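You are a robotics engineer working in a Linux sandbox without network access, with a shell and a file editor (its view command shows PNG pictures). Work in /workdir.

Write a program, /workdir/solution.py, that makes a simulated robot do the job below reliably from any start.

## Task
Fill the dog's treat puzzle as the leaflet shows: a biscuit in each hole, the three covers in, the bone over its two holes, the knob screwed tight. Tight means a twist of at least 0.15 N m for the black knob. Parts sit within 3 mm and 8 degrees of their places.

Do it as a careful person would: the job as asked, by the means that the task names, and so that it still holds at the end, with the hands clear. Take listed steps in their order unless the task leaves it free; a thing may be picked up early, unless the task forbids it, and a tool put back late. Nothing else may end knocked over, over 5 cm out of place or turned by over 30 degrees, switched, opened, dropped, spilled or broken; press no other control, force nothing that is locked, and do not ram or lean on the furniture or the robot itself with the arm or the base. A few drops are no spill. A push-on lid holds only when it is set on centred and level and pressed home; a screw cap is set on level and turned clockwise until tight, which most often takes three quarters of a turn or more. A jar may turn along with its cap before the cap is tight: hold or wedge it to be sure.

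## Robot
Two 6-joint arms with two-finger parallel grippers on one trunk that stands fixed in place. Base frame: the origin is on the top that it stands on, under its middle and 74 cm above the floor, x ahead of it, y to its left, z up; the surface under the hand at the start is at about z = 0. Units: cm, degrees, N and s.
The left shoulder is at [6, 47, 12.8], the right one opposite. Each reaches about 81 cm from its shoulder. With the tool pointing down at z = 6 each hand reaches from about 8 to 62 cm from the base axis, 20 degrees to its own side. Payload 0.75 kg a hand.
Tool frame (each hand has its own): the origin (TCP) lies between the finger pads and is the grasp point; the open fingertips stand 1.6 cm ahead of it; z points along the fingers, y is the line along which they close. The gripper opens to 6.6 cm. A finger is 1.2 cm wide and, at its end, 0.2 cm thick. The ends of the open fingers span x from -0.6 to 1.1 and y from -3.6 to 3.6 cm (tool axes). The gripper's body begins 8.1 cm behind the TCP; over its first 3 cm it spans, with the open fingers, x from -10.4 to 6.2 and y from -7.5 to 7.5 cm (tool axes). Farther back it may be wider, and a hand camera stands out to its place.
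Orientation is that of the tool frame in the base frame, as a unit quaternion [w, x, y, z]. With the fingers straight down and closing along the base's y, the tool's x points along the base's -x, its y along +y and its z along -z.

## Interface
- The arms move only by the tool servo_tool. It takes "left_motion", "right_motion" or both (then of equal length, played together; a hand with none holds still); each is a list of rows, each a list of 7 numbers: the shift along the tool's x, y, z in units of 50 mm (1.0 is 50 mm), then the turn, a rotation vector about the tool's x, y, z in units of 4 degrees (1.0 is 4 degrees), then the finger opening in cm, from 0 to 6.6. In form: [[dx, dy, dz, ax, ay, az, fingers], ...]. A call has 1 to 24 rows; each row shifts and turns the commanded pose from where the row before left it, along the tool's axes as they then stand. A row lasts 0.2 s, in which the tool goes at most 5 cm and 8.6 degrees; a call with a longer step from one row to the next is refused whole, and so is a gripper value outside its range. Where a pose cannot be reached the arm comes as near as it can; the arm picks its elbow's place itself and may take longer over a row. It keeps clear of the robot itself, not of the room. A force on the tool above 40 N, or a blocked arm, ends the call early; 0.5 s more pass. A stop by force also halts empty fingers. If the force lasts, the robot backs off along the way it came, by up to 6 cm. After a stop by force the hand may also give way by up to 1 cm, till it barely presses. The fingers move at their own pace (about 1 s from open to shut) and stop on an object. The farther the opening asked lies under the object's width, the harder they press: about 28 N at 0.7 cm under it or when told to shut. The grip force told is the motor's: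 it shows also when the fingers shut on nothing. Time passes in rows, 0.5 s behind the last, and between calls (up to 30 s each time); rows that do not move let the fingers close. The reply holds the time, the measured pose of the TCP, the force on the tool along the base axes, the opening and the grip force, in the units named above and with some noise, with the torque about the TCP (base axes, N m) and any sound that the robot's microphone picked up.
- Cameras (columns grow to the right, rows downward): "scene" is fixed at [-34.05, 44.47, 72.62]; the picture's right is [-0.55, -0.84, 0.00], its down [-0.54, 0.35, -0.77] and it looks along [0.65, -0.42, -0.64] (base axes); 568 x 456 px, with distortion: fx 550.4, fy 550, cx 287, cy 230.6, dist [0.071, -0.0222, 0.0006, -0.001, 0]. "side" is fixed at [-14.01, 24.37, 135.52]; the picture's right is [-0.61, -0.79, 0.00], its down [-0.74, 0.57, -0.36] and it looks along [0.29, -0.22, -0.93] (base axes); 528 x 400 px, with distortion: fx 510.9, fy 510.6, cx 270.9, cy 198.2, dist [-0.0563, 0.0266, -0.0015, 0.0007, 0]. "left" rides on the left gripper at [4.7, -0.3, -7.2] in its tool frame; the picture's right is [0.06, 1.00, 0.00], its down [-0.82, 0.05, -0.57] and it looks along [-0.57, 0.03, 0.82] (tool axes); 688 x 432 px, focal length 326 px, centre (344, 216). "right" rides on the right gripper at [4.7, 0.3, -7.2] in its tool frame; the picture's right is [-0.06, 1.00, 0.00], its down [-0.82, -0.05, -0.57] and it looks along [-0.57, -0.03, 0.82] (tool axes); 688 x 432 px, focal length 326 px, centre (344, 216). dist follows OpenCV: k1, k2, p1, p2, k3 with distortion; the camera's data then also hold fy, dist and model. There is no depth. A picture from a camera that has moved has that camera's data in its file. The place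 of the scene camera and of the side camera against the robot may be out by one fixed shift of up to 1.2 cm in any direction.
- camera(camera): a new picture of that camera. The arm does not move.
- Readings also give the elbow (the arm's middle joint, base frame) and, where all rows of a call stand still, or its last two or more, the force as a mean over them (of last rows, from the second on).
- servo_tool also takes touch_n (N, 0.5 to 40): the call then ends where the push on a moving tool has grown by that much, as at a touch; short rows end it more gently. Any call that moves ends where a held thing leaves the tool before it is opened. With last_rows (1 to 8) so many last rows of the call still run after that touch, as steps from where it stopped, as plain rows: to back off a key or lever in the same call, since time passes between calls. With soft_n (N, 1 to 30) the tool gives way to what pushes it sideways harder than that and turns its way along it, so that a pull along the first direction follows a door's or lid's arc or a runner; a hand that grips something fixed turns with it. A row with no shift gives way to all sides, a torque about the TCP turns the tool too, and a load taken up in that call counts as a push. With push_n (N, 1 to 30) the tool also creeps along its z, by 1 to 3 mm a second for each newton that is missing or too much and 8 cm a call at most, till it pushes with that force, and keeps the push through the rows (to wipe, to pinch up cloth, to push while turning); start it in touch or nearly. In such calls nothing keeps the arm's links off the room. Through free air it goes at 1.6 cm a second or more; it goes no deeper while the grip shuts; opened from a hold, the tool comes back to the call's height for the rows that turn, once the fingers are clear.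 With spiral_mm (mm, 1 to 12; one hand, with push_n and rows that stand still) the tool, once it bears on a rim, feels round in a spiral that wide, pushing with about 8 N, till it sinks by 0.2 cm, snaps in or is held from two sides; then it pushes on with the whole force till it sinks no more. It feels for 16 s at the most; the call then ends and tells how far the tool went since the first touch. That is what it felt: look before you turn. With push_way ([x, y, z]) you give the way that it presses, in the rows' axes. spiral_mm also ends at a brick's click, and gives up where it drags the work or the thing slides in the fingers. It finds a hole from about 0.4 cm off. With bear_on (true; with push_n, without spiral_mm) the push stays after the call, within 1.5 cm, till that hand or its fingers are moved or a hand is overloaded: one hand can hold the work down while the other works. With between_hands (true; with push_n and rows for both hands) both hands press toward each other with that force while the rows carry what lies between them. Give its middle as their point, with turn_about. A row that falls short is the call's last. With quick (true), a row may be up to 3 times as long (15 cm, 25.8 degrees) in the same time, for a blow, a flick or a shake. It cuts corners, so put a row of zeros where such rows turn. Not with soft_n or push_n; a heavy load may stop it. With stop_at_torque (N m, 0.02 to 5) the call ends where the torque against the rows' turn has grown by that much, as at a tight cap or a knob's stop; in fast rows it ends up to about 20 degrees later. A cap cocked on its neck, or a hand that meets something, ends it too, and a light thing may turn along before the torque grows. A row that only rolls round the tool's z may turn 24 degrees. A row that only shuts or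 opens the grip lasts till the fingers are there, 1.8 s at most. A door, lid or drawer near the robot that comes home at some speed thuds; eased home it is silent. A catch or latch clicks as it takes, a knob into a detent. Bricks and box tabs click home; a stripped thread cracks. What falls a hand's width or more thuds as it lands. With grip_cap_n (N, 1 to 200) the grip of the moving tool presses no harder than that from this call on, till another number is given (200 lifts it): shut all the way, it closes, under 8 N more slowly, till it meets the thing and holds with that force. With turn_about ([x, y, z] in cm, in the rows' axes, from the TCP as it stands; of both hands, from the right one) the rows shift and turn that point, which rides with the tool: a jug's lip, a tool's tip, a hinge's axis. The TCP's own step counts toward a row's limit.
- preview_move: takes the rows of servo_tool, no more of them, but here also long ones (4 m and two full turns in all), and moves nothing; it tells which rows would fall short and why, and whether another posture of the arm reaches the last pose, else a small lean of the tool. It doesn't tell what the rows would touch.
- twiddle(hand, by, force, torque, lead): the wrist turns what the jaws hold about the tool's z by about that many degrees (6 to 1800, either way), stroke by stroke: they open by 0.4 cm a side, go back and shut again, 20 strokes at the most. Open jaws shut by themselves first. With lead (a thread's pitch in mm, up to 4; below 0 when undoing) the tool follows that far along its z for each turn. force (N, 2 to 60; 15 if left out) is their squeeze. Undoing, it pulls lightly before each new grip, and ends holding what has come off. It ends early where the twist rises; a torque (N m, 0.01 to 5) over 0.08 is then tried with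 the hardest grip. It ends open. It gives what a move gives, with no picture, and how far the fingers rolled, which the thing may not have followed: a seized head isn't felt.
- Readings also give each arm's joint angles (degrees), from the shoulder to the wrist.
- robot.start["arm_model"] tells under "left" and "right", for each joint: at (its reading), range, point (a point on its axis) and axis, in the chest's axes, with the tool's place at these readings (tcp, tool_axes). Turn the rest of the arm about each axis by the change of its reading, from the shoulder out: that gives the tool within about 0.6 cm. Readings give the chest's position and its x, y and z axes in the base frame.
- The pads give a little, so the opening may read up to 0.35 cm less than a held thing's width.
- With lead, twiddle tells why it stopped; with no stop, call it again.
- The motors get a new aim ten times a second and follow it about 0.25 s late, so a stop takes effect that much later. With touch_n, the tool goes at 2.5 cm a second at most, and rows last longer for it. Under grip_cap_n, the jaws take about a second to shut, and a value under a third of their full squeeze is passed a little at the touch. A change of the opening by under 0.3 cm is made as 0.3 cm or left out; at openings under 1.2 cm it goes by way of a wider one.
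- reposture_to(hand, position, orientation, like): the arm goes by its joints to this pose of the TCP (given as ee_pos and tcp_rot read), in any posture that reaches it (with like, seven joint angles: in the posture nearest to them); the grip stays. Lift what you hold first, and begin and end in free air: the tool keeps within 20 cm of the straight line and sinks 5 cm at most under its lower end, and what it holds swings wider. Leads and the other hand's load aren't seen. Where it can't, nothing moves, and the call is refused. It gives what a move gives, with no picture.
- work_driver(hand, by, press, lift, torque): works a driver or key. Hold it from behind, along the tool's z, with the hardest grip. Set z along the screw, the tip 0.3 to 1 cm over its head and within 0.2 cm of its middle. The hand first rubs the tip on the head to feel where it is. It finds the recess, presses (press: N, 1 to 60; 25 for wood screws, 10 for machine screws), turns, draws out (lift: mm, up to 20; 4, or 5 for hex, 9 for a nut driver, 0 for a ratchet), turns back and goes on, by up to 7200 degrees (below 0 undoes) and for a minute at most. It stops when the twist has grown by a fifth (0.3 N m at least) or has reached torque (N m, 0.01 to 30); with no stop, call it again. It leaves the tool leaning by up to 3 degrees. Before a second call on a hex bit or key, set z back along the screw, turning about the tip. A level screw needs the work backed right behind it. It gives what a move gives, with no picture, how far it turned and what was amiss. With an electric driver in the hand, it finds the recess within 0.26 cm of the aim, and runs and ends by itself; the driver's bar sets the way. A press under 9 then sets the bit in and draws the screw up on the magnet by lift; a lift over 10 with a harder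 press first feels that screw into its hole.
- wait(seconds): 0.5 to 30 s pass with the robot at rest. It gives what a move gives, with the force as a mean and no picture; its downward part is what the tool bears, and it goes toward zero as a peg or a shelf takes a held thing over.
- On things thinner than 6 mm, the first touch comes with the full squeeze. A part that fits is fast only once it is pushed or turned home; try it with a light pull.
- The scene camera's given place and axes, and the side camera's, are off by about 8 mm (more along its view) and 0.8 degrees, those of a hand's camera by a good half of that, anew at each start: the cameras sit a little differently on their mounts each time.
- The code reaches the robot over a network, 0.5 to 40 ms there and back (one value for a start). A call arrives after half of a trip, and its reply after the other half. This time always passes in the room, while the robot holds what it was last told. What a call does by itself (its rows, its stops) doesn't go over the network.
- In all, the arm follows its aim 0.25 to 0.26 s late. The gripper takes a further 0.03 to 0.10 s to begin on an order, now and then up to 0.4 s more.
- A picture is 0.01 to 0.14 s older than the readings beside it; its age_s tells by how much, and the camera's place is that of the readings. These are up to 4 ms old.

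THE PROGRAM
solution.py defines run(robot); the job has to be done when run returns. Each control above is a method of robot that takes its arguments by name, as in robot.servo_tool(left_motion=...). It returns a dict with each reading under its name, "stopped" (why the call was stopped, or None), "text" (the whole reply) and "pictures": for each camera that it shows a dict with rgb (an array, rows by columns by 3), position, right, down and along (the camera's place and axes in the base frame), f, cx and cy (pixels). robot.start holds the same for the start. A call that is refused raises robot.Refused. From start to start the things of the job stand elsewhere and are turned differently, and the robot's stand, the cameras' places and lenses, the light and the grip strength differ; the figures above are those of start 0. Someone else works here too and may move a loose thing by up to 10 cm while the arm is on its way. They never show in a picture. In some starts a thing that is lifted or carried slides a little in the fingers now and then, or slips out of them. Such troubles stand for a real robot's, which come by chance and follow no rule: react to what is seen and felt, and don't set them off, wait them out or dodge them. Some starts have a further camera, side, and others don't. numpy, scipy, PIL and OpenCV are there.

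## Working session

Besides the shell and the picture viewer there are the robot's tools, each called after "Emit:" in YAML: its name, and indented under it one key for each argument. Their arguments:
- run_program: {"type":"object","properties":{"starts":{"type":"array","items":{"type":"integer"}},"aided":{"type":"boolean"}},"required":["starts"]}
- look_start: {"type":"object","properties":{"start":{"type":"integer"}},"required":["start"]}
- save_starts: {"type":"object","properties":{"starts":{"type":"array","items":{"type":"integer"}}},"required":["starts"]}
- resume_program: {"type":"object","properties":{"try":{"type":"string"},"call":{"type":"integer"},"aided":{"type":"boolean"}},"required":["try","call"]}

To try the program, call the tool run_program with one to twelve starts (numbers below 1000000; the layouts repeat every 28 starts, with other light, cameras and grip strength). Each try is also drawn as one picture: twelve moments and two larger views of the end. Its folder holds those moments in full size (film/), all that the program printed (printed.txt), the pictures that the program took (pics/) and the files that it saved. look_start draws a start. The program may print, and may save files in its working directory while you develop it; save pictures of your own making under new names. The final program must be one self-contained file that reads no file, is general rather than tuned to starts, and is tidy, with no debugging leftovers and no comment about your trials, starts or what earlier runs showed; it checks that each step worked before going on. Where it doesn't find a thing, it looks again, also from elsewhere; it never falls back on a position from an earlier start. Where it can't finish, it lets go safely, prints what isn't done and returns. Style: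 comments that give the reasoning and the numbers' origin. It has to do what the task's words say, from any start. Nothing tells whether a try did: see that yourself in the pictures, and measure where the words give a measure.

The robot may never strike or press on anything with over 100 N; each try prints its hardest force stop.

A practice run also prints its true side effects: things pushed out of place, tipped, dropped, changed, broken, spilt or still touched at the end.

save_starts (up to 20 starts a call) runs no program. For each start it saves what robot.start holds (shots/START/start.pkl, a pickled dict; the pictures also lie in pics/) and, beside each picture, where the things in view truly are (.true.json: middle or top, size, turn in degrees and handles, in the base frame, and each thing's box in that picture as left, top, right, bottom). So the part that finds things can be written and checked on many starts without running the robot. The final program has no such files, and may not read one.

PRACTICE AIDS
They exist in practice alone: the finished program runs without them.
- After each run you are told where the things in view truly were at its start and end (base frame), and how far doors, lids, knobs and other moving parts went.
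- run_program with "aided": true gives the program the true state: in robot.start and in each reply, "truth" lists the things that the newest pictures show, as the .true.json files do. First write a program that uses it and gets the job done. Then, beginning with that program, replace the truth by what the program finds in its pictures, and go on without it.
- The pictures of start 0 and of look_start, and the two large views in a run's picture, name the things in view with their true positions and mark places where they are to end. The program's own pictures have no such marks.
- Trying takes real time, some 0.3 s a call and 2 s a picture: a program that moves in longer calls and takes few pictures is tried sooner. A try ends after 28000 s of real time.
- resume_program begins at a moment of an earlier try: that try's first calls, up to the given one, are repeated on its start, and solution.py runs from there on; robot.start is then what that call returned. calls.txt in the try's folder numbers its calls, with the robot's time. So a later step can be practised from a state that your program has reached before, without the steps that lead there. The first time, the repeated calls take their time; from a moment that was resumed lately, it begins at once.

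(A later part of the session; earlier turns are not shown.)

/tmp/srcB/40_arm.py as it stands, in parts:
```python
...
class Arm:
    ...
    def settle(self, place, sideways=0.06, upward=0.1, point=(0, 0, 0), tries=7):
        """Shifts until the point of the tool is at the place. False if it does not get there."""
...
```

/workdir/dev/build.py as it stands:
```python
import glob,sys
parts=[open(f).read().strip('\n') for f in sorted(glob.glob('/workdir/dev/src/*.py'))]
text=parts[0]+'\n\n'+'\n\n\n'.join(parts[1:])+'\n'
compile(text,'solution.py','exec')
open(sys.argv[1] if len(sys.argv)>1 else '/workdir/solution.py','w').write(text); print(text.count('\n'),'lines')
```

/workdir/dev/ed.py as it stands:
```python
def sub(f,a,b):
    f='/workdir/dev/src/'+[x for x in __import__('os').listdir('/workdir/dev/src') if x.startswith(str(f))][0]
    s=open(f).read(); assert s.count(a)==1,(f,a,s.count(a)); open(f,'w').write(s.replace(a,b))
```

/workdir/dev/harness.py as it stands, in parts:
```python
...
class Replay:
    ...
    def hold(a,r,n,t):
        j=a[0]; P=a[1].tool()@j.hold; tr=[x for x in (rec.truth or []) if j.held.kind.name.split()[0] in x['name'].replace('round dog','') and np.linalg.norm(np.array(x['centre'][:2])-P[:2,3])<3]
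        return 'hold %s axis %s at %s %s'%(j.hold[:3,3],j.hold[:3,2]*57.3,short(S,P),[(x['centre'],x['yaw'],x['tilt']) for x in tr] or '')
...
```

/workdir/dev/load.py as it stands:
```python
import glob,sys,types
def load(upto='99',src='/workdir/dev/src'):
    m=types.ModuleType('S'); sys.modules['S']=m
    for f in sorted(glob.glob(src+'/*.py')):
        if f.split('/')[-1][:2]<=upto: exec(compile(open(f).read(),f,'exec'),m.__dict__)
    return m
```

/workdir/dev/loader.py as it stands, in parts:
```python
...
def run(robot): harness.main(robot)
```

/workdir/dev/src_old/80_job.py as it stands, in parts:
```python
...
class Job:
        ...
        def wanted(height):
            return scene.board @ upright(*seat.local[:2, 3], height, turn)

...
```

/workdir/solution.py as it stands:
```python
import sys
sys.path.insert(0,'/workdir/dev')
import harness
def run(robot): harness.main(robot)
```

```bash
cd /workdir/dev; python - <<'E'
from ed import sub
sub(80,'''                return False
        if seat.kind is KNOB:
            if arm.force[2] < 5:''','''                return False
        if seat.kind is BISCUIT:  # it has 0.3 cm of room all round, and lands about where it is let go
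            arm.settle(wanted(down)[:3, 3], 0.1, 0.3, self.hold[:3, 3], tries=3)
        if seat.kind is KNOB:
            if arm.force[2] < 5:''')
sub(80,'''    except Stuck as reason:
        print(f"Giving up, as {reason}. Not done:''','''    except Exception as reason:  # whatever the cause, the hands are cleared and the rest is told
        print(f"Giving up: {reason}. Not done:''')
E
cat src/00_header.py src/50_calibration.py; sed -n 1,168p src/10_geometry.py; sed -n 120,135p harness.py
```

```text
"""Fills the dog's treat puzzle: five biscuits, three covers, the bone, and the knob screwed tight.

The parts have about a millimetre of play in their seats, while the arms' readings are off by
several. So the program
 1. calibrates both arms and their hand cameras on pictures of the board and of the fingers,
 2. finds each part by fitting the edges of its known shape to a picture, afresh before each grip,
 3. measures the held part and the board in one picture, and sets the part in by short shifts,
    feeling for the rim,
 4. screws the knob down stroke by stroke, until the wrist reads well over the asked twist.
Each step is checked in a picture. One that went wrong is tried afresh from what can be seen then.
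"""

# ---------------------------------------------------------------------------
# Calibration. Each joint reads off by a constant of up to some degrees, and each camera
# sits up to 2 cm from its given place. Pictures of the board and of the fingers give both.
# ---------------------------------------------------------------------------

OFFSET_SPREAD = np.array([1.2, 0.5, 0.5, 3.0, 2.0, 2.5])
MOUNT_SPREAD = np.array([0.4, 0.4, 1.2, 0.6, 0.6, 0.6])
ARM_SCATTER = np.array([0.03, 0.03, 0.03, 0.08, 0.08, 0.08])  # what the constants leave unexplained


def whitener(fit, relative):
    """Scales a miss of the fitted pose (relative: as the camera has it) to unit variance."""
    back = inv(relative)
    lever = np.cross(back[:3, 3], back[:3, :3].T).T * np.pi / 180
    transfer = np.block([[back[:3, :3], lever], [np.zeros((3, 3)), back[:3, :3]]])
    variance = inv(fit.information + 1e-3 * np.eye(6)) + transfer @ np.diag(ARM_SCATTER**2) @ transfer.T
    return np.linalg.cholesky(inv(variance)).T


class Calibration:
    def __init__(self, arms):
        self.arms = arms
        self.boards, self.fingers = [], {}

    def add_fingers(self, shot):
        """The fingers' edges tell where the camera sits on the hand. Something dark behind them
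        can mislead the fit, so only the best picture of each opening is kept."""
        arm, shape = shot.arm, finger_shape(shot.gap)
        view = View(shot.picture, np.eye(4), arm.balance)
        expected = inv(arm.given_mount)
        fits = [fit_shape(view, shape, expected, MOUNT_SPREAD, moved(expected, depth * UP),
                          (16, 12, 8, 5, 3, 2, 2), axes=np.eye(3))
                for depth in np.arange(-2.8, 2.5, 0.4)]
        best, key = max(fits, key=lambda fit: fit.count), (arm, shot.gap > OPEN / 2)
        if best.score > 0.9 and (key not in self.fingers or best.count > self.fingers[key].count):
            self.fingers[key] = best
            arm.mount = inv(best.pose)

    def add_board(self, shot, view, fit):
        relative = inv(view.camera) @ fit.pose
        self.boards.append((shot, relative, whitener(fit, relative)))

    def _adjust(self, stay):
        """Least squares; stay numbers, for each picture, the place at which the board then stood."""
        fingers = [(arm, fit.pose, whitener(fit, fit.pose)) for (arm, _), fit in self.fingers.items()]

        def unpack(values):
            arms = {arm: (values[12 * k:12 * k + 6], nudged(arm.given_mount, values[12 * k + 6:12 * k + 12]))
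                    for k, arm in enumerate(self.arms)}
            return arms, [upright(x, y, BOARD_TOP, yaw) for x, y, yaw in values[24:].reshape(-1, 3)]

        def misses(values):
            arms, boards = unpack(values)
            parts = [values[:24] / np.tile(np.r_[OFFSET_SPREAD, MOUNT_SPREAD], 2)]
            parts += [scale @ step_between(relative, inv(arms[arm][1])) for arm, relative, scale in fingers]
            for (shot, relative, scale), number in zip(self.boards, stay):
                offsets, mount = arms[shot.arm]
                camera = forward(shot.arm.side, shot.q + offsets) @ mount
                parts.append(scale @ step_between(camera @ relative, boards[number]))
            return np.concatenate(parts)

        guess = [np.r_[arm.offsets, step_between(arm.given_mount, arm.mount)] for arm in self.arms]
        for number in range(stay[-1] + 1):
            shot, relative, _ = self.boards[list(stay).index(number)]
            board = shot.tool() @ shot.arm.mount @ relative
            guess.append([board[0, 3], board[1, 3], yaw_of(board)])
        result = least_squares(misses, np.concatenate(guess), method="lm", ftol=1e-4)
        return result.cost, *unpack(result.x)

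    def solve(self):
        """Updates the arms and returns the board's latest pose.

        Someone may have slid the board between two pictures. A sound fit costs less than 3 a
        picture; while it costs more, the break in the series that helps most is allowed for.
        """
        count = len(self.boards)
        stay = np.zeros(count, int)
        best = self._adjust(stay)
        for _ in range(min(3, count - 1)):
            if best[0] < 10 + 3 * count:
                break
            options = [stay + (np.arange(count) >= k) for k in range(1, count) if stay[k] == stay[k - 1]]
            best, stay = min(((self._adjust(option), option) for option in options), key=lambda pair: pair[0][0])
        self.cost, arms, boards = best
        for arm, (offsets, mount) in arms.items():
            arm.offsets, arm.mount = offsets, mount
        return boards[-1]

    def is_complete(self):
        return all(sum(shot.arm is arm for shot, _, _ in self.boards) >= 4 and (arm, True) in self.fingers
                   for arm in self.arms)

    def agrees(self):
        return self.cost < 20 + 3.5 * len(self.boards)
import collections
import copy
import functools
import itertools

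import cv2
import numpy as np
from numpy.linalg import inv, norm
from scipy.interpolate import RegularGridInterpolator
from scipy.ndimage import convolve1d
from scipy.optimize import least_squares
from scipy.spatial.transform import Rotation

# ---------------------------------------------------------------------------
# Rigid motions. Lengths are in cm and angles in degrees throughout.
# ---------------------------------------------------------------------------

UP = np.array([0.0, 0.0, 1.0])


def rot_x(angle):
    c, s = np.cos(np.radians(angle)), np.sin(np.radians(angle))
    return np.array([[1, 0, 0], [0, c, -s], [0, s, c]])


def rot_y(angle):
    c, s = np.cos(np.radians(angle)), np.sin(np.radians(angle))
    return np.array([[c, 0, s], [0, 1, 0], [-s, 0, c]])


def rot_z(angle):
    c, s = np.cos(np.radians(angle)), np.sin(np.radians(angle))
    return np.array([[c, -s, 0], [s, c, 0], [0, 0, 1]])


def rot_from_vector(vector):
    return cv2.Rodrigues(np.radians(np.asarray(vector, float)))[0]


def vector_from_rot(rot):
    return np.degrees(Rotation.from_matrix(rot).as_rotvec())


def pose(rot=np.eye(3), place=(0, 0, 0)):
    result = np.eye(4)
    result[:3, :3], result[:3, 3] = rot, place
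    return result


def upright(x, y, z=0.0, yaw=0.0):
    return pose(rot_z(yaw), (x, y, z))


def moved(frame, shift):
    """The pose shifted along the base axes."""
    return pose(frame[:3, :3], frame[:3, 3] + shift)


def carry(frame, points):
    return np.asarray(points) @ frame[:3, :3].T + frame[:3, 3]


def nudged(frame, step):
    """The pose after a step (shift, rotation vector) in its own axes."""
    return frame @ pose(rot_from_vector(step[3:]), step[:3])


def step_between(first, second):
    change = inv(first) @ second
    return np.r_[change[:3, 3], vector_from_rot(change[:3, :3])]


def yaw_of(frame):
    return np.degrees(np.arctan2(frame[1, 0] - frame[0, 1], frame[0, 0] + frame[1, 1]))


def lean_of(frame):
    return np.degrees(np.arccos(np.clip(frame[2, 2], -1, 1)))


def levelled(frame):
    return upright(*frame[:3, 3], yaw_of(frame))


def pivoted(frame, rot, point):
    """The pose turned about a point; rot and point are in the axes that the pose is given in."""
    return pose(rot, point - rot @ point) @ frame


def wrap(angle, period=360.0):
    return (angle + period / 2) % period - period / 2


def apart(first, second):
    """Distance of two poses, seen from above."""
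    return norm(first[:2, 3] - second[:2, 3])


def ramp(value, low, high):
    return np.clip((value - low) / (high - low), 0, 1)


def unit(vectors):
    return vectors / (norm(vectors, axis=-1, keepdims=True) + 1e-12)


# ---------------------------------------------------------------------------
# The arms. Link lengths and joint ranges are those of robot.start["arm_model"].
# ---------------------------------------------------------------------------

SHOULDER = {"left": np.array([6.0, 47.0, 12.8]), "right": np.array([6.0, -47.0, 12.8])}
UPPER_ARM = np.array([5.95, 0.0, 30.0])
FOREARM = 30.0
WRIST_TO_TCP = 19.97
JOINT_LOW = np.array([-175.0, -104.0, 2.0, -175.0, -105.0, -175.0])
JOINT_HIGH = np.array([175.0, 70.0, 178.0, 175.0, 126.0, 175.0])


def arm_chain(side, q):
    """Elbow, wrist and tool pose at the joint angles q."""
    upper = rot_z(q[0]) @ rot_y(q[1])
    fore = upper @ rot_y(q[2])
    tool = fore @ rot_z(q[3]) @ rot_y(q[4]) @ rot_z(q[5])
    elbow = SHOULDER[side] + upper @ UPPER_ARM
    wrist = elbow + FOREARM * fore[:, 2]
    return elbow, wrist, pose(tool, wrist + WRIST_TO_TCP * tool[:, 2])


def forward(side, q):
    return arm_chain(side, q)[2]


def point_rates(side, q, point=(0, 0, 0)):
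    """How far a point of the tool goes for a degree of each joint (3 x 6)."""
    here = carry(forward(side, q), point)
    return np.array([carry(forward(side, q + change), point) - here for change in 0.01 * np.eye(6)]).T / 0.01


def backward(side, tool):
    """Joint angles (elbow up) for a tool pose, or None where it is out of reach."""
    wrist = tool[:3, 3] - WRIST_TO_TCP * tool[:3, 2] - SHOULDER[side]
    upper, crank = norm(UPPER_ARM), np.arctan2(UPPER_ARM[0], UPPER_ARM[2])
    cosine = (wrist @ wrist - upper**2 - FOREARM**2) / (2 * upper * FOREARM)
    if abs(cosine) > 1:
        return None
    bend = np.arccos(cosine)
    pitch = np.arctan2(norm(wrist[:2]), wrist[2])
    pitch -= np.arctan2(FOREARM * np.sin(bend), upper + FOREARM * cosine)
    q = np.degrees([np.arctan2(wrist[1], wrist[0]), pitch - crank, bend + crank])
    rest = (rot_z(q[0]) @ rot_y(q[1] + q[2])).T @ tool[:3, :3]
    hand = [np.arctan2(rest[1, 2], rest[0, 2]), np.arccos(np.clip(rest[2, 2], -1, 1)),
            np.arctan2(rest[2, 1], -rest[2, 0])]
    return np.r_[q, np.degrees(hand)]


def hand_pose(place, yaw, tilt=0.0):
    """Fingers down and closing level; tilt swings them forward, towards the heading yaw."""
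    return pose(rot_z(yaw) @ rot_y(180 - tilt), place)


def nearest_side(place):
    return "left" if place[1] > 0 else "right"


def heading(side, place):
    """The yaw at which the hand faces away from its shoulder."""
    away = np.asarray(place)[:2] - SHOULDER[side][:2]
    return np.degrees(np.arctan2(away[1], away[0]))
    if after: after(S,rec,job)
    S.Job.__new__=lambda c,*a:job if a else object.__new__(c); S.Job.__init__=lambda s,r:None
    try: S.run(rec)
    except SystemExit as e: print('exit',e)
    except Exception: traceback.print_exc(file=sys.stdout)
    print('calls',rec.n,'pics',rec.npic,'wall %.0f cpu %.0f'%(time.time()-t,time.process_time()))
    if not isinstance(robot,Replay): rec.flush(); rec.save()
    return S,rec,job
```

```bash
cd /workdir/dev; python - <<'E'
s=open('harness.py').read()
s=s.replace("    try: S.run(rec)\n","""    W=S.Job.work
    def work(j):
        try: W(j)
        except Exception: traceback.print_exc(file=sys.stdout); raise
    S.Job.work=work
    try: S.run(rec)
""")
open('harness.py','w').write(s)
E
df -h /workdir | tail -1; du -sh ../runs
```

```text
/dev/vda        252G   13G   69G  16% /
11G	../runs
```

Emit:
run_program:
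  starts: [336,337,338,339,340,341,342,343,344,345,346,347]
  aided: true

```text
start 336: the program ran to its end; ended at 772 s after 465 calls; force stops 0; side effects: none; picture: runs/042_start336/film.png
truly, at the start (base frame, cm): treat puzzle board middle [32.6, 2.9, 3.2], turned -102.0 degrees; round dog biscuit middle [52.0, 29.5, 0.8], turned -111.0 degrees; round dog biscuit middle [13.4, 14.2, 0.8], turned -65.0 degrees; round dog biscuit middle [18.0, 32.0, 0.8], turned 168.0 degrees; round dog biscuit middle [44.4, 29.8, 0.8], turned 33.0 degrees; round dog biscuit middle [10.6, 27.5, 0.8], turned -10.0 degrees; round cover middle [43.7, -20.1, 1.7], turned 164.0 degrees; square cover middle [17.7, -19.0, 1.7], turned -106.0 degrees; triangle cover middle [27.4, -31.3, 1.7], turned 42.0 degrees; wooden bone middle [31.6, 25.9, 0.8], turned 176.0 degrees; black knob middle [12.5, 2.5, 1.1], turned 104.0 degrees; leaflet middle [61.4, -9.7, 13.3], turned -81.0 degrees
truly, at the end (base frame, cm): treat puzzle board middle [32.6, 2.9, 3.2], turned -102.0 degrees; round dog biscuit middle [36.4, -2.7, 1.8], turned -144.0 degrees; round dog biscuit middle [30.4, 12.8, 1.8], turned -40.0 degrees; round dog biscuit middle [38.4, 6.6, 1.8], turned 161.0 degrees; round dog biscuit middle [25.9, -5.1, 1.8], turned 6.0 degrees; round cover middle [30.3, 12.7, 4.4], turned -168.0 degrees; square cover middle [28.5, 3.8, 4.4], turned -101.0 degrees; triangle cover middle [25.8, -4.7, 4.4], turned 18.0 degrees; wooden bone middle [37.5, 1.8, 4.3], turned 77.0 degrees; black knob middle [37.5, 1.8, 6.1], turned -102.0 degrees; leaflet middle [61.4, -9.7, 13.3], turned -81.0 degrees

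start 337: the program ran to its end; ended at 605 s after 405 calls; force stops 0; side effects: none; picture: runs/042_start337/film.png
truly, at the start (base frame, cm): treat puzzle board middle [20.2, 2.6, 3.2], turned -96.0 degrees; round dog biscuit middle [29.5, 30.2, 0.8], turned 17.0 degrees; round dog biscuit middle [28.6, 39.9, 0.8], turned 0.0 degrees; round dog biscuit middle [18.4, 42.2, 0.8], turned 154.0 degrees; round dog biscuit middle [16.8, 28.7, 0.8], turned 98.0 degrees; round dog biscuit middle [32.6, 45.5, 0.8], turned -79.0 degrees; round cover middle [42.8, -15.6, 1.7], turned -157.0 degrees; square cover middle [27.7, -22.0, 1.7], turned 19.0 degrees; triangle cover middle [21.7, -34.0, 1.7], turned -177.0 degrees; wooden bone middle [57.6, 33.1, 0.8], turned 169.0 degrees; black knob middle [37.0, 9.3, 1.1], turned 130.0 degrees; leaflet middle [61.3, -0.2, 13.3], turned -96.0 degrees
truly, at the end (base frame, cm): treat puzzle board middle [20.1, 2.6, 3.2], turned -96.0 degrees; round dog biscuit middle [16.9, 12.2, 1.8], turned -29.0 degrees; round dog biscuit middle [24.6, -2.7, 1.8], turned 134.0 degrees; round dog biscuit middle [25.6, 6.8, 1.8], turned 92.0 degrees; round dog biscuit middle [14.5, -6.0, 1.8], turned -155.0 degrees; round cover middle [16.9, 12.1, 4.4], turned -113.0 degrees; square cover middle [16.0, 3.1, 4.4], turned 84.0 degrees; triangle cover middle [14.9, -6.2, 4.4], turned -96.0 degrees; wooden bone middle [25.1, 2.1, 4.3], turned 85.0 degrees; black knob middle [25.1, 2.1, 6.1], turned 91.0 degrees

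start 338: the program ran to its end; ended at 624 s after 430 calls; force stops 0; side effects: none; picture: runs/042_start338/film.png
truly, at the start (base frame, cm): treat puzzle board middle [30.1, -4.7, 3.2], turned -92.0 degrees; round dog biscuit middle [28.8, 23.9, 0.8], turned -12.0 degrees; round dog biscuit middle [48.7, 8.1, 0.8], turned 5.0 degrees; round dog biscuit middle [38.1, 30.3, 0.8], turned -153.0 degrees; round dog biscuit middle [40.9, 24.5, 0.8], turned 82.0 degrees; round dog biscuit middle [30.2, 30.9, 0.8], turned 111.0 degrees; round cover middle [44.6, -28.8, 1.7], turned 179.0 degrees; square cover middle [29.4, -39.4, 1.7], turned 56.0 degrees; triangle cover middle [6.2, -18.1, 1.7], turned -61.0 degrees; wooden bone middle [16.0, 24.9, 0.8], turned -47.0 degrees; black knob middle [22.6, -27.0, 1.1], turned -138.0 degrees; leaflet middle [64.0, -5.6, 13.3], turned -86.0 degrees
truly, at the end (base frame, cm): treat puzzle board middle [29.8, -5.3, 3.2], turned -94.0 degrees; round dog biscuit middle [34.4, -10.3, 1.8], turned -30.0 degrees; round dog biscuit middle [35.2, -0.8, 1.8], turned 172.0 degrees; round dog biscuit middle [26.4, 4.2, 1.8], turned 47.0 degrees; round dog biscuit middle [24.4, -14.1, 1.8], turned 71.0 degrees; round cover middle [26.2, 4.1, 4.4], turned -145.0 degrees; square cover middle [25.6, -5.0, 4.4], turned 87.0 degrees; triangle cover middle [24.9, -14.1, 4.4], turned -94.0 degrees; wooden bone middle [34.8, -5.6, 4.3], turned -95.0 degrees; black knob middle [34.8, -5.6, 6.1], turned -156.0 degrees

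start 339: the program ran to its end; ended at 620 s after 423 calls; force stops 0; side effects: none; picture: runs/042_start339/film.png
truly, at the start (base frame, cm): treat puzzle board middle [34.6, -4.2, 3.2], turned -74.0 degrees; round dog biscuit middle [12.5, 33.5, 0.8], turned -122.0 degrees; round dog biscuit middle [36.0, 15.6, 0.8], turned 160.0 degrees; round dog biscuit middle [11.8, 15.4, 0.8], turned 9.0 degrees; round dog biscuit middle [25.4, 18.8, 0.8], turned -56.0 degrees; round dog biscuit middle [24.6, 32.7, 0.8], turned -16.0 degrees; round cover middle [28.9, -30.6, 1.7], turned -170.0 degrees; square cover middle [34.0, -44.8, 1.7], turned 164.0 degrees; triangle cover middle [15.3, -16.3, 1.7], turned 56.0 degrees; wooden bone middle [37.5, 22.8, 0.8], turned 179.0 degrees; black knob middle [42.1, -31.2, 1.1], turned -71.0 degrees; leaflet middle [63.6, -14.1, 13.3], turned -92.0 degrees
truly, at the end (base frame, cm): treat puzzle board middle [34.6, -4.3, 3.2], turned -75.0 degrees; round dog biscuit middle [38.1, 1.7, 1.8], turned -114.0 degrees; round dog biscuit middle [28.1, 3.5, 1.8], turned 148.0 degrees; round dog biscuit middle [30.6, -5.3, 1.8], turned 24.0 degrees; round dog biscuit middle [32.4, -14.4, 1.8], turned 8.0 degrees; round dog biscuit middle [40.6, -7.5, 1.8], turned -30.0 degrees; round cover middle [28.1, 3.5, 4.4], turned -135.0 degrees; square cover middle [30.6, -5.3, 4.4], turned -165.0 degrees; triangle cover middle [32.0, -14.2, 4.4], turned 45.0 degrees; wooden bone middle [39.4, -3.0, 4.3], turned 105.0 degrees; black knob middle [39.4, -3.0, 6.1], turned -64.0 degrees; leaflet middle [63.6, -14.1, 13.3], turned -92.0 degrees

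start 340: the program ran to its end; ended at 769 s after 516 calls; force stops 0; side effects: none; picture: runs/042_start340/film.png
truly, at the start (base frame, cm): treat puzzle board middle [30.8, -15.1, 3.2], turned -13.0 degrees; round dog biscuit middle [17.1, 39.0, 0.8], turned -95.0 degrees; round dog biscuit middle [19.7, 13.7, 0.8], turned -31.0 degrees; round dog biscuit middle [29.4, 27.7, 0.8], turned -104.0 degrees; round dog biscuit middle [39.2, 34.3, 0.8], turned 58.0 degrees; round dog biscuit middle [8.5, 18.3, 0.8], turned 133.0 degrees; round cover middle [15.9, -33.4, 1.7], turned -91.0 degrees; square cover middle [20.1, -44.9, 1.7], turned -120.0 degrees; triangle cover middle [24.9, -33.2, 1.7], turned 71.0 degrees; wooden bone middle [33.3, 13.6, 0.8], turned -42.0 degrees; black knob middle [35.2, -31.7, 1.1], turned -66.0 degrees; leaflet middle [60.7, -13.9, 13.3], turned -96.0 degrees
truly, at the end (base frame, cm): treat puzzle board middle [30.8, -15.1, 3.2], turned -13.0 degrees; round dog biscuit middle [36.7, -11.3, 1.8], turned -90.0 degrees; round dog biscuit middle [20.8, -17.1, 1.8], turned -46.0 degrees; round dog biscuit middle [38.6, -22.0, 1.8], turned -79.0 degrees; round dog biscuit middle [27.3, -9.1, 1.8], turned 15.0 degrees; round dog biscuit middle [29.8, -19.3, 1.8], turned 88.0 degrees; round cover middle [20.9, -17.1, 4.4], turned -75.0 degrees; square cover middle [29.8, -19.2, 4.4], turned -103.0 degrees; triangle cover middle [38.2, -22.0, 4.4], turned 107.0 degrees; wooden bone middle [32.0, -10.2, 4.3], turned 166.0 degrees; black knob middle [32.0, -10.2, 6.1], turned 137.0 degrees; leaflet middle [60.7, -13.9, 13.3], turned -96.0 degrees

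start 341: the program ran to its end; ended at 736 s after 461 calls; force stops 0; side effects: none; picture: runs/042_start341/film.png
truly, at the start (base frame, cm): treat puzzle board middle [28.8, 1.7, 3.2], turned -92.0 degrees; round dog biscuit middle [10.4, 18.6, 0.8], turned 162.0 degrees; round dog biscuit middle [45.8, 8.3, 0.8], turned -141.0 degrees; round dog biscuit middle [24.4, 31.7, 0.8], turned -36.0 degrees; round dog biscuit middle [27.9, 20.9, 0.8], turned -161.0 degrees; round dog biscuit middle [19.8, 35.1, 0.8], turned -170.0 degrees; round cover middle [10.3, -27.2, 1.7], turned -102.0 degrees; square cover middle [43.4, -7.5, 1.7], turned 106.0 degrees; triangle cover middle [39.1, -35.7, 1.7], turned -42.0 degrees; wooden bone middle [41.1, 30.4, 0.8], turned -41.0 degrees; black knob middle [39.7, -21.4, 1.1], turned 164.0 degrees; leaflet middle [62.8, -0.7, 13.3], turned -92.0 degrees
truly, at the end (base frame, cm): treat puzzle board middle [28.7, 1.6, 3.2], turned -93.0 degrees; round dog biscuit middle [34.0, 6.1, 1.8], turned -173.0 degrees; round dog biscuit middle [24.6, 1.6, 1.8], turned -66.0 degrees; round dog biscuit middle [24.9, 10.9, 1.8], turned -165.0 degrees; round dog biscuit middle [33.4, -3.4, 1.8], turned 170.0 degrees; round cover middle [24.9, 11.0, 4.4], turned 175.0 degrees; square cover middle [24.5, 1.8, 4.4], turned 87.0 degrees; triangle cover middle [23.2, -7.0, 4.4], turned 28.0 degrees; wooden bone middle [33.7, 1.4, 4.3], turned -93.0 degrees; black knob middle [33.7, 1.4, 6.1], turned 168.0 degrees

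start 342: the program ran to its end; ended at 748 s after 491 calls; force stops 0; side effects: none; picture: runs/042_start342/film.png
truly, at the start (base frame, cm): treat puzzle board middle [30.6, 5.3, 3.2], turned -90.0 degrees; round dog biscuit middle [20.9, 23.0, 0.8], turned -57.0 degrees; round dog biscuit middle [29.0, 41.8, 0.8], turned 65.0 degrees; round dog biscuit middle [9.0, 10.9, 0.8], turned 151.0 degrees; round dog biscuit middle [45.4, 11.2, 0.8], turned -49.0 degrees; round dog biscuit middle [14.4, 11.9, 0.8], turned -121.0 degrees; round cover middle [16.2, -5.9, 1.7], turned -3.0 degrees; square cover middle [12.5, -29.7, 1.7], turned -144.0 degrees; triangle cover middle [3.9, -18.9, 1.7], turned -75.0 degrees; wooden bone middle [42.4, 37.1, 0.8], turned -111.0 degrees; black knob middle [42.5, -16.6, 1.1], turned -118.0 degrees; leaflet middle [62.1, -3.5, 13.3], turned -81.0 degrees
truly, at the end (base frame, cm): treat puzzle board middle [30.7, 5.5, 3.2], turned -90.0 degrees; round dog biscuit middle [26.5, 14.7, 1.8], turned -56.0 degrees; round dog biscuit middle [35.6, 0.6, 1.8], turned 20.0 degrees; round dog biscuit middle [25.9, -3.9, 1.8], turned 149.0 degrees; round dog biscuit middle [35.5, 10.3, 1.8], turned -108.0 degrees; round dog biscuit middle [26.5, 5.5, 1.8], turned -114.0 degrees; round cover middle [26.5, 14.7, 4.4], turned 17.0 degrees; square cover middle [26.6, 5.5, 4.4], turned 90.0 degrees; triangle cover middle [26.4, -3.7, 4.4], turned -90.0 degrees; wooden bone middle [35.7, 5.5, 4.3], turned 91.0 degrees; black knob middle [35.7, 5.5, 6.1], turned -121.0 degrees

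start 343: the program ran to its end; ended at 845 s after 537 calls; force stops 0; side effects: none; picture: runs/042_start343/film.png
truly, at the start (base frame, cm): treat puzzle board middle [32.1, -4.3, 3.2], turned -89.0 degrees; round dog biscuit middle [18.2, -3.8, 0.8], turned -45.0 degrees; round dog biscuit middle [8.4, 13.9, 0.8], turned -103.0 degrees; round dog biscuit middle [46.0, 30.5, 0.8], turned -166.0 degrees; round dog biscuit middle [15.6, 3.0, 0.8], turned 36.0 degrees; round dog biscuit middle [26.7, 20.9, 0.8], turned -23.0 degrees; round cover middle [41.0, -39.2, 1.7], turned -159.0 degrees; square cover middle [33.7, -26.5, 1.7], turned 147.0 degrees; triangle cover middle [17.7, -28.7, 1.7], turned 120.0 degrees; wooden bone middle [46.4, 21.4, 0.8], turned -23.0 degrees; black knob middle [20.7, -46.2, 1.1], turned -110.0 degrees
truly, at the end (base frame, cm): treat puzzle board middle [32.0, -4.4, 3.2], turned -90.0 degrees; round dog biscuit middle [27.9, -4.4, 1.8], turned -56.0 degrees; round dog biscuit middle [37.0, 0.5, 1.8], turned -100.0 degrees; round dog biscuit middle [27.8, 4.8, 1.8], turned 145.0 degrees; round dog biscuit middle [27.3, -13.6, 1.8], turned 16.0 degrees; round dog biscuit middle [37.2, -8.9, 1.8], turned -27.0 degrees; round cover middle [27.8, 4.8, 4.4], turned -108.0 degrees; square cover middle [27.8, -4.4, 4.4], turned -179.0 degrees; triangle cover middle [27.1, -14.1, 4.4], turned 150.0 degrees; wooden bone middle [37.1, -4.3, 4.3], turned -88.0 degrees; black knob middle [37.0, -4.4, 6.1], turned -79.0 degrees; leaflet middle [60.0, -7.4, 13.3], turned -89.0 degrees

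start 344: the program ran to its end; ended at 716 s after 445 calls; force stops 0; side effects: none; picture: runs/042_start344/film.png
truly, at the start (base frame, cm): treat puzzle board middle [19.9, -1.1, 3.2], turned -76.0 degrees; round dog biscuit middle [46.5, 3.4, 0.8], turned 101.0 degrees; round dog biscuit middle [43.7, 8.7, 0.8], turned 77.0 degrees; round dog biscuit middle [47.2, -1.8, 0.8], turned 124.0 degrees; round dog biscuit middle [24.5, 29.8, 0.8], turned 91.0 degrees; round dog biscuit middle [8.4, 20.2, 0.8], turned 166.0 degrees; round cover middle [34.7, -24.6, 1.7], turned 166.0 degrees; square cover middle [32.0, -46.0, 1.7], turned -146.0 degrees; triangle cover middle [39.2, -11.1, 1.7], turned 28.0 degrees; wooden bone middle [35.5, 29.6, 0.8], turned -29.0 degrees; black knob middle [46.4, -29.0, 1.1], turned 32.0 degrees; leaflet middle [63.0, -1.3, 13.3], turned -96.0 degrees
truly, at the end (base frame, cm): treat puzzle board middle [19.8, -1.4, 3.2], turned -77.0 degrees; round dog biscuit middle [17.3, -11.4, 1.8], turned 71.0 degrees; round dog biscuit middle [13.5, 6.5, 1.8], turned 47.0 degrees; round dog biscuit middle [25.8, -4.8, 1.8], turned 125.0 degrees; round dog biscuit middle [15.8, -2.3, 1.8], turned 53.0 degrees; round dog biscuit middle [23.6, 4.4, 1.8], turned -168.0 degrees; round cover middle [13.6, 6.5, 4.4], turned -151.0 degrees; square cover middle [15.7, -2.3, 4.4], turned -76.0 degrees; triangle cover middle [16.9, -11.1, 4.4], turned 44.0 degrees; wooden bone middle [24.7, -0.3, 4.3], turned -76.0 degrees; black knob middle [24.7, -0.3, 6.1], turned 56.0 degrees

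start 345: the program ran to its end; ended at 595 s after 402 calls; force stops 0; side effects: none; picture: runs/042_start345/film.png
truly, at the start (base frame, cm): treat puzzle board middle [32.2, 6.0, 3.2], turned -84.0 degrees; round dog biscuit middle [25.8, 29.7, 0.8], turned -10.0 degrees; round dog biscuit middle [22.9, 38.0, 0.8], turned 55.0 degrees; round dog biscuit middle [32.3, 30.0, 0.8], turned -18.0 degrees; round dog biscuit middle [46.3, -1.6, 0.8], turned -160.0 degrees; round dog biscuit middle [46.0, 32.8, 0.8], turned -2.0 degrees; round cover middle [43.1, -17.7, 1.7], turned -37.0 degrees; square cover middle [32.8, -15.8, 1.7], turned 116.0 degrees; triangle cover middle [19.2, -32.8, 1.7], turned 102.0 degrees; wooden bone middle [38.2, 31.6, 0.8], turned -89.0 degrees; black knob middle [25.5, -23.2, 1.1], turned 1.0 degrees; leaflet middle [63.0, -0.7, 13.3], turned -94.0 degrees
truly, at the end (base frame, cm): treat puzzle board middle [32.2, 6.1, 3.2], turned -84.0 degrees; round dog biscuit middle [27.0, 14.8, 1.8], turned -31.0 degrees; round dog biscuit middle [36.7, 11.3, 1.8], turned 28.0 degrees; round dog biscuit middle [28.1, 5.7, 1.8], turned -42.0 degrees; round dog biscuit middle [37.6, 1.8, 1.8], turned -135.0 degrees; round cover middle [27.1, 14.8, 4.4], turned -3.0 degrees; square cover middle [28.0, 5.6, 4.4], turned 96.0 degrees; triangle cover middle [28.2, -4.0, 4.4], turned 156.0 degrees; wooden bone middle [37.2, 6.5, 4.3], turned -84.0 degrees; black knob middle [37.2, 6.6, 6.1], turned -17.0 degrees

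start 346: the program ran to its end; ended at 616 s after 413 calls; force stops 0; side effects: none; picture: runs/042_start346/film.png
truly, at the start (base frame, cm): treat puzzle board middle [24.6, -1.4, 3.2], turned 31.0 degrees; round dog biscuit middle [9.5, 30.1, 0.8], turned -3.0 degrees; round dog biscuit middle [20.0, 35.8, 0.8], turned -121.0 degrees; round dog biscuit middle [40.6, 35.0, 0.8], turned -18.0 degrees; round dog biscuit middle [28.4, 20.3, 0.8], turned 27.0 degrees; round dog biscuit middle [15.0, 29.0, 0.8], turned -24.0 degrees; round cover middle [44.9, -26.4, 1.7], turned -165.0 degrees; square cover middle [11.8, -24.7, 1.7], turned -17.0 degrees; triangle cover middle [32.2, -28.1, 1.7], turned 77.0 degrees; wooden bone middle [51.0, 26.3, 0.8], turned -68.0 degrees; black knob middle [38.4, -35.4, 1.1], turned 23.0 degrees; leaflet middle [61.4, -14.3, 13.3], turned -89.0 degrees
truly, at the end (base frame, cm): treat puzzle board middle [24.5, -1.5, 3.2], turned 31.0 degrees; round dog biscuit middle [17.9, 0.1, 1.8], turned -2.0 degrees; round dog biscuit middle [18.8, -9.8, 1.8], turned -160.0 degrees; round dog biscuit middle [26.6, -5.1, 1.8], turned 19.0 degrees; round dog biscuit middle [34.9, -1.0, 1.8], turned -15.0 degrees; round cover middle [18.7, -9.7, 4.4], turned -98.0 degrees; square cover middle [26.7, -5.1, 4.4], turned -59.0 degrees; triangle cover middle [34.7, -1.3, 4.4], turned 151.0 degrees; wooden bone middle [22.0, 2.8, 4.3], turned -149.0 degrees; black knob middle [22.0, 2.8, 6.1], turned 57.0 degrees; leaflet middle [61.4, -14.3, 13.3], turned -89.0 degrees

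start 347: the program ran to its end; ended at 625 s after 409 calls; force stops 0; side effects: none; picture: runs/042_start347/film.png
truly, at the start (base frame, cm): treat puzzle board middle [28.2, -7.4, 3.2], turned -92.0 degrees; round dog biscuit middle [48.3, 1.2, 0.8], turned 29.0 degrees; round dog biscuit middle [19.1, 11.5, 0.8], turned 13.0 degrees; round dog biscuit middle [40.2, 16.8, 0.8], turned 67.0 degrees; round dog biscuit middle [16.8, 33.9, 0.8], turned 170.0 degrees; round dog biscuit middle [35.1, 16.7, 0.8], turned -129.0 degrees; round cover middle [44.9, -22.7, 1.7], turned -147.0 degrees; square cover middle [7.2, -15.8, 1.7], turned 133.0 degrees; triangle cover middle [25.7, -44.7, 1.7], turned 65.0 degrees; wooden bone middle [36.8, 29.1, 0.8], turned 10.0 degrees; black knob middle [33.3, -31.3, 1.1], turned 11.0 degrees; leaflet middle [62.3, -8.3, 13.3], turned -89.0 degrees
truly, at the end (base frame, cm): treat puzzle board middle [28.1, -7.5, 3.2], turned -92.0 degrees; round dog biscuit middle [32.9, -12.6, 1.8], turned 37.0 degrees; round dog biscuit middle [23.0, -16.6, 1.8], turned -10.0 degrees; round dog biscuit middle [33.3, -3.0, 1.8], turned -164.0 degrees; round dog biscuit middle [23.9, -7.2, 1.8], turned -151.0 degrees; round cover middle [24.3, 1.8, 4.4], turned -109.0 degrees; square cover middle [24.0, -7.3, 4.4], turned 88.0 degrees; triangle cover middle [22.8, -16.9, 4.4], turned 148.0 degrees; wooden bone middle [33.1, -7.6, 4.3], turned -92.0 degrees; black knob middle [33.1, -7.7, 6.1], turned 22.0 degrees; leaflet middle [62.3, -8.3, 13.3], turned -89.0 degrees
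```

```bash
cd /workdir/dev; grep -H "SETBACK\|Giving\|Traceback" ../runs/042_*/out.txt | sed 's/.*start//' | cut -c1-150; OMP_NUM_THREADS=1 python c11.py 042 | tail -6; cat > c12.py <<'E'
"""by the truth: for each hole, the last picture that listed a biscuit in it; the twist readings"""
import glob,re,sys,numpy as np,pickle
H=[(-9.2,-4.2),(0,-4.2),(9.2,-4.8),(-4.8,5),(4.8,5)]
for d in sorted(sum((glob.glob('/workdir/runs/%s_*'%a) for a in sys.argv[1:]),[])):
    st,log=pickle.load(open(d+'/rec.pkl','rb')); last=[None]*5; loose=0
    for n,(k,kw,r) in enumerate(log):
        if k!='camera': continue
        B=[t for t in r['truth'] if 'puzzle' in t['name']]
        if not B: continue
        a=np.radians(B[0]['yaw']); R=np.array([[np.cos(a),-np.sin(a)],[np.sin(a),np.cos(a)]])
        for t in r['truth']:
            if 'biscuit' in t['name']:
                e=np.linalg.norm(np.array(H)@R.T+B[0]['centre'][:2]-t['centre'][:2],axis=1)
                if e.min()<.6 and t['centre'][2]<3: last[e.argmin()]=(n,t['centre'][2],t['tilt'])
                else: loose=n
    tw=re.findall(r'twist .* -> (\S+)',open(d+'/out.txt').read())
    print(d[-3:],last,'last loose',loose,'twists',tw)
E
python c12.py 041 042
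```

```text
342/out.txt:#72 SETBACK in sight: the biscuit is not where it was
347/out.txt:#212 SETBACK in sight: the triangle cover is not where it was
345 0.08(0.04) 0.07(0.09) 0.13(0.10) 0.05(0.16) 0.10(0.09)
346 0.08(0.09) 0.08(0.06) 0.04(0.14) 0.25(0.21) 0.08(0.06)
347 0.14(0.14) 0.12(0.05) 0.12(0.19) 0.15(0.14) 0.21(0.26)
[ 5 21 18  9  2  3  2  0  0  0  0]
343 169 0 seen [0.18 0.16] true [0.12 0.21] short [0.06 0.06] tilt 24 [ 2.3 -4.3  1.8]
346 137 0 seen [-0.24 -0.08] true [-0.19 -0.09] short [0.06 0.03] tilt 1 [ 0.7 -1.3  3.3]
320 [(495, 1.8, 0), (495, 1.8, 0), (495, 1.8, 0), (495, 1.8, 0), (495, 1.8, 0)] last loose 145 twists ['0.11', '0.44']
322 [(527, 1.8, 0), (527, 1.8, 0), (527, 1.8, 0), (527, 1.8, 0), (527, 1.8, 0)] last loose 150 twists ['0.06', '0.36']
323 [(461, 1.8, 0), (461, 1.8, 0), (461, 1.8, 0), (461, 1.8, 0), (461, 1.8, 0)] last loose 147 twists ['0.10', '0.41']
324 [(417, 1.8, 0), (417, 1.8, 0), (417, 1.8, 0), (417, 1.8, 0), (417, 1.8, 0)] last loose 151 twists ['0.11', '0.45']
325 [(535, 1.8, 0), (535, 1.8, 0), (535, 1.8, 0), (535, 1.8, 0), (535, 1.8, 0)] last loose 157 twists ['0.08', '0.39']
326 [(421, 1.8, 0), (421, 1.8, 0), (421, 1.8, 0), (421, 1.8, 0), (421, 1.8, 0)] last loose 157 twists ['0.11', '0.43']
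327 [(534, 1.8, 0), (534, 1.8, 0), (534, 1.8, 0), (534, 1.8, 0), (534, 1.8, 0)] last loose 267 twists ['0.08', '0.38']
331 [(383, 1.8, 0), (383, 1.8, 0), (383, 1.8, 0), (383, 1.8, 0), (383, 1.8, 0)] last loose 147 twists ['0.12', '0.44']
333 [(410, 1.8, 0), (410, 1.8, 0), (410, 1.8, 0), (410, 1.8, 0), (410, 1.8, 0)] last loose 167 twists ['0.11', '0.47']
335 [(489, 1.8, 0), (489, 1.8, 0), (489, 1.8, 0), (489, 1.8, 0), (489, 1.8, 0)] last loose 159 twists ['0.10', '0.47']
336 [(463, 1.8, 0), (189, 1.8, 0), (463, 1.8, 0), (463, 1.8, 0), (463, 1.8, 0)] last loose 143 twists ['0.10', '0.48']
337 [(403, 1.8, 0), (403, 1.8, 0), (403, 1.8, 0), (403, 1.8, 0), (403, 1.8, 0)] last loose 146 twists ['0.07', '0.47']
338 [(428, 1.8, 0), (428, 1.8, 0), (428, 1.8, 0), (428, 1.8, 0), (428, 1.8, 0)] last loose 178 twists ['0.08', '0.46']
339 [(421, 1.8, 0), (421, 1.8, 0), (421, 1.8, 0), (421, 1.8, 0), (421, 1.8, 0)] last loose 172 twists ['0.10', '0.48']
340 [(514, 1.8, 0), (514, 1.8, 0), (514, 1.8, 0), (514, 1.8, 0), (514, 1.8, 0)] last loose 203 twists ['0.11', '0.47']
341 [(459, 1.8, 0), (459, 1.8, 0), (459, 1.8, 0), (459, 1.8, 0), (459, 1.8, 0)] last loose 148 twists ['0.11', '0.45']
342 [(489, 1.8, 0), (489, 1.8, 0), (489, 1.8, 0), (489, 1.8, 0), (489, 1.8, 0)] last loose 210 twists ['0.09', '0.44']
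343 [(535, 1.8, 0), (535, 1.8, 0), (535, 1.8, 0), (535, 1.8, 0), (535, 1.8, 0)] last loose 162 twists ['0.13', '0.49']
344 [(443, 1.8, 0), (443, 1.8, 0), (443, 1.8, 0), (443, 1.8, 0), (443, 1.8, 0)] last loose 148 twists ['0.10', '0.43']
345 [(400, 1.8, 0), (400, 1.8, 0), (400, 1.8, 0), (400, 1.8, 0), (400, 1.8, 0)] last loose 162 twists ['0.11', '0.48']
346 [(411, 1.8, 0), (411, 1.8, 0), (411, 1.8, 0), (411, 1.8, 0), (411, 1.8, 0)] last loose 156 twists ['0.12', '0.47']
347 [(407, 1.8, 0), (407, 1.8, 0), (407, 1.8, 0), (407, 1.8, 0), (407, 1.8, 0)] last loose 155 twists ['0.08', '0.40']
```

```bash
cd /workdir/dev; python build.py; cd ..; python - <<'E'
import ast,re,collections
s=open('solution.py').read(); t=ast.parse(s)
words=collections.Counter(re.findall(r'\w+',s))
defs=set()
for n in ast.walk(t):
    if isinstance(n,(ast.FunctionDef,ast.ClassDef)): defs.add(n.name)
    elif isinstance(n,ast.Name) and isinstance(n.ctx,ast.Store): defs.add(n.id)
    elif isinstance(n,ast.Attribute) and isinstance(n.ctx,ast.Store): defs.add(n.attr)
    elif isinstance(n,ast.alias): defs.add(n.asname or n.name)
print('used once:',[d for d in defs if words[d]<2])
for f in ast.walk(t):
    if isinstance(f,ast.FunctionDef):
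        st={n.id for n in ast.walk(f) if isinstance(n,ast.Name) and isinstance(n.ctx,ast.Store)}|{a.arg for a in f.args.args}
        ld={n.id for n in ast.walk(f) if isinstance(n,ast.Name) and isinstance(n.ctx,ast.Load)}
        if st-ld-{'_','self'}: print(f.name,st-ld-{'_','self'})
L=s.split('\n'); print(len(L),'lines; longest',max(map(len,L)),'over 120:',sum(len(l)>120 for l in L))
for i,l in enumerate(L):
    if len(l)>120: print(i+1,l)
E
grep -n -i "open(\|truth\|trial\|pickle\|print(\|debug\|todo\|earlier\|start [0-9]" solution.py
```

```text
2262 lines
used once: ['run']
2263 lines; longest 135 over 120: 12
861             self._must([forward(self.side, self.q + bend * np.array([0, -0.5, 1, 0, 0, 0])) for bend in range(6, 31, 6)])
1104     fits = [fit_shape(view, kind.shape, start, [2, 2, 2, 25, 25, 25 if kind.period else 0.1], reaches=(10, 8, 6, 4, 2, 2))
1122             return min((view.camera @ pose(cv2.Rodrigues(turn)[0], shift.ravel()) for turn, shift in zip(turns, shifts)),
1205         fit = max([fit] + [fit_shape(view, shape, expected, spread, start, (4, 3, 2, 2)) for start in starts], key=merit)
1266             if seat.kind is kind is BISCUIT and lean_of(placed) < 20 and norm(step_between(self.board @ seat.local, placed)[:3]) < 0.8:
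1324             boxes += [(corners.min(0) - margin - 2, corners.max(0) + margin + 2) for corners in shape.corners_at(placed)]
1501     return plan_move(scene, thing, source, scene.board @ seat.local, (lowest, max(seat.rim, 0) + 1.3 - seat.local[2, 3]))
1549                 move = plan_stopover(scene, thing, seat, lambda spot: plan_move(scene, thing, thing.pose, spot, (0, 1.5)))
1567             if hand_room(arm, tool, points, obstacles) < 0.1 or arm.joints_for(moved(tool, 0.6 * UP), spare=1.6) is None:
1630             if q is not None and q[2] > 35 and q[1] > -45 and abs(q[0]) < 120 and hand_room(arm, tool, points, obstacles) > 1.0:
1880         fits = [fit_shape(view, kind.shape, tool @ hold, spread, slid(*start), (4, 2, 2), tool[:3, :3]) for start in starts]
2070         move = plan_stopover(scene, thing, seat, lambda spot: plan_release(arm, thing.kind, self.hold, spot, obstacles), 20)
2244:                print(f"{name}: {setback}")
2251:                print(f"clearing the hands: {setback}")
2258:        print("Done: all parts sit in their places and the knob is tight.")
2260:        print(f"Giving up: {reason}. Not done: {', '.join(name for name, _ in job.steps_left())}.")
```

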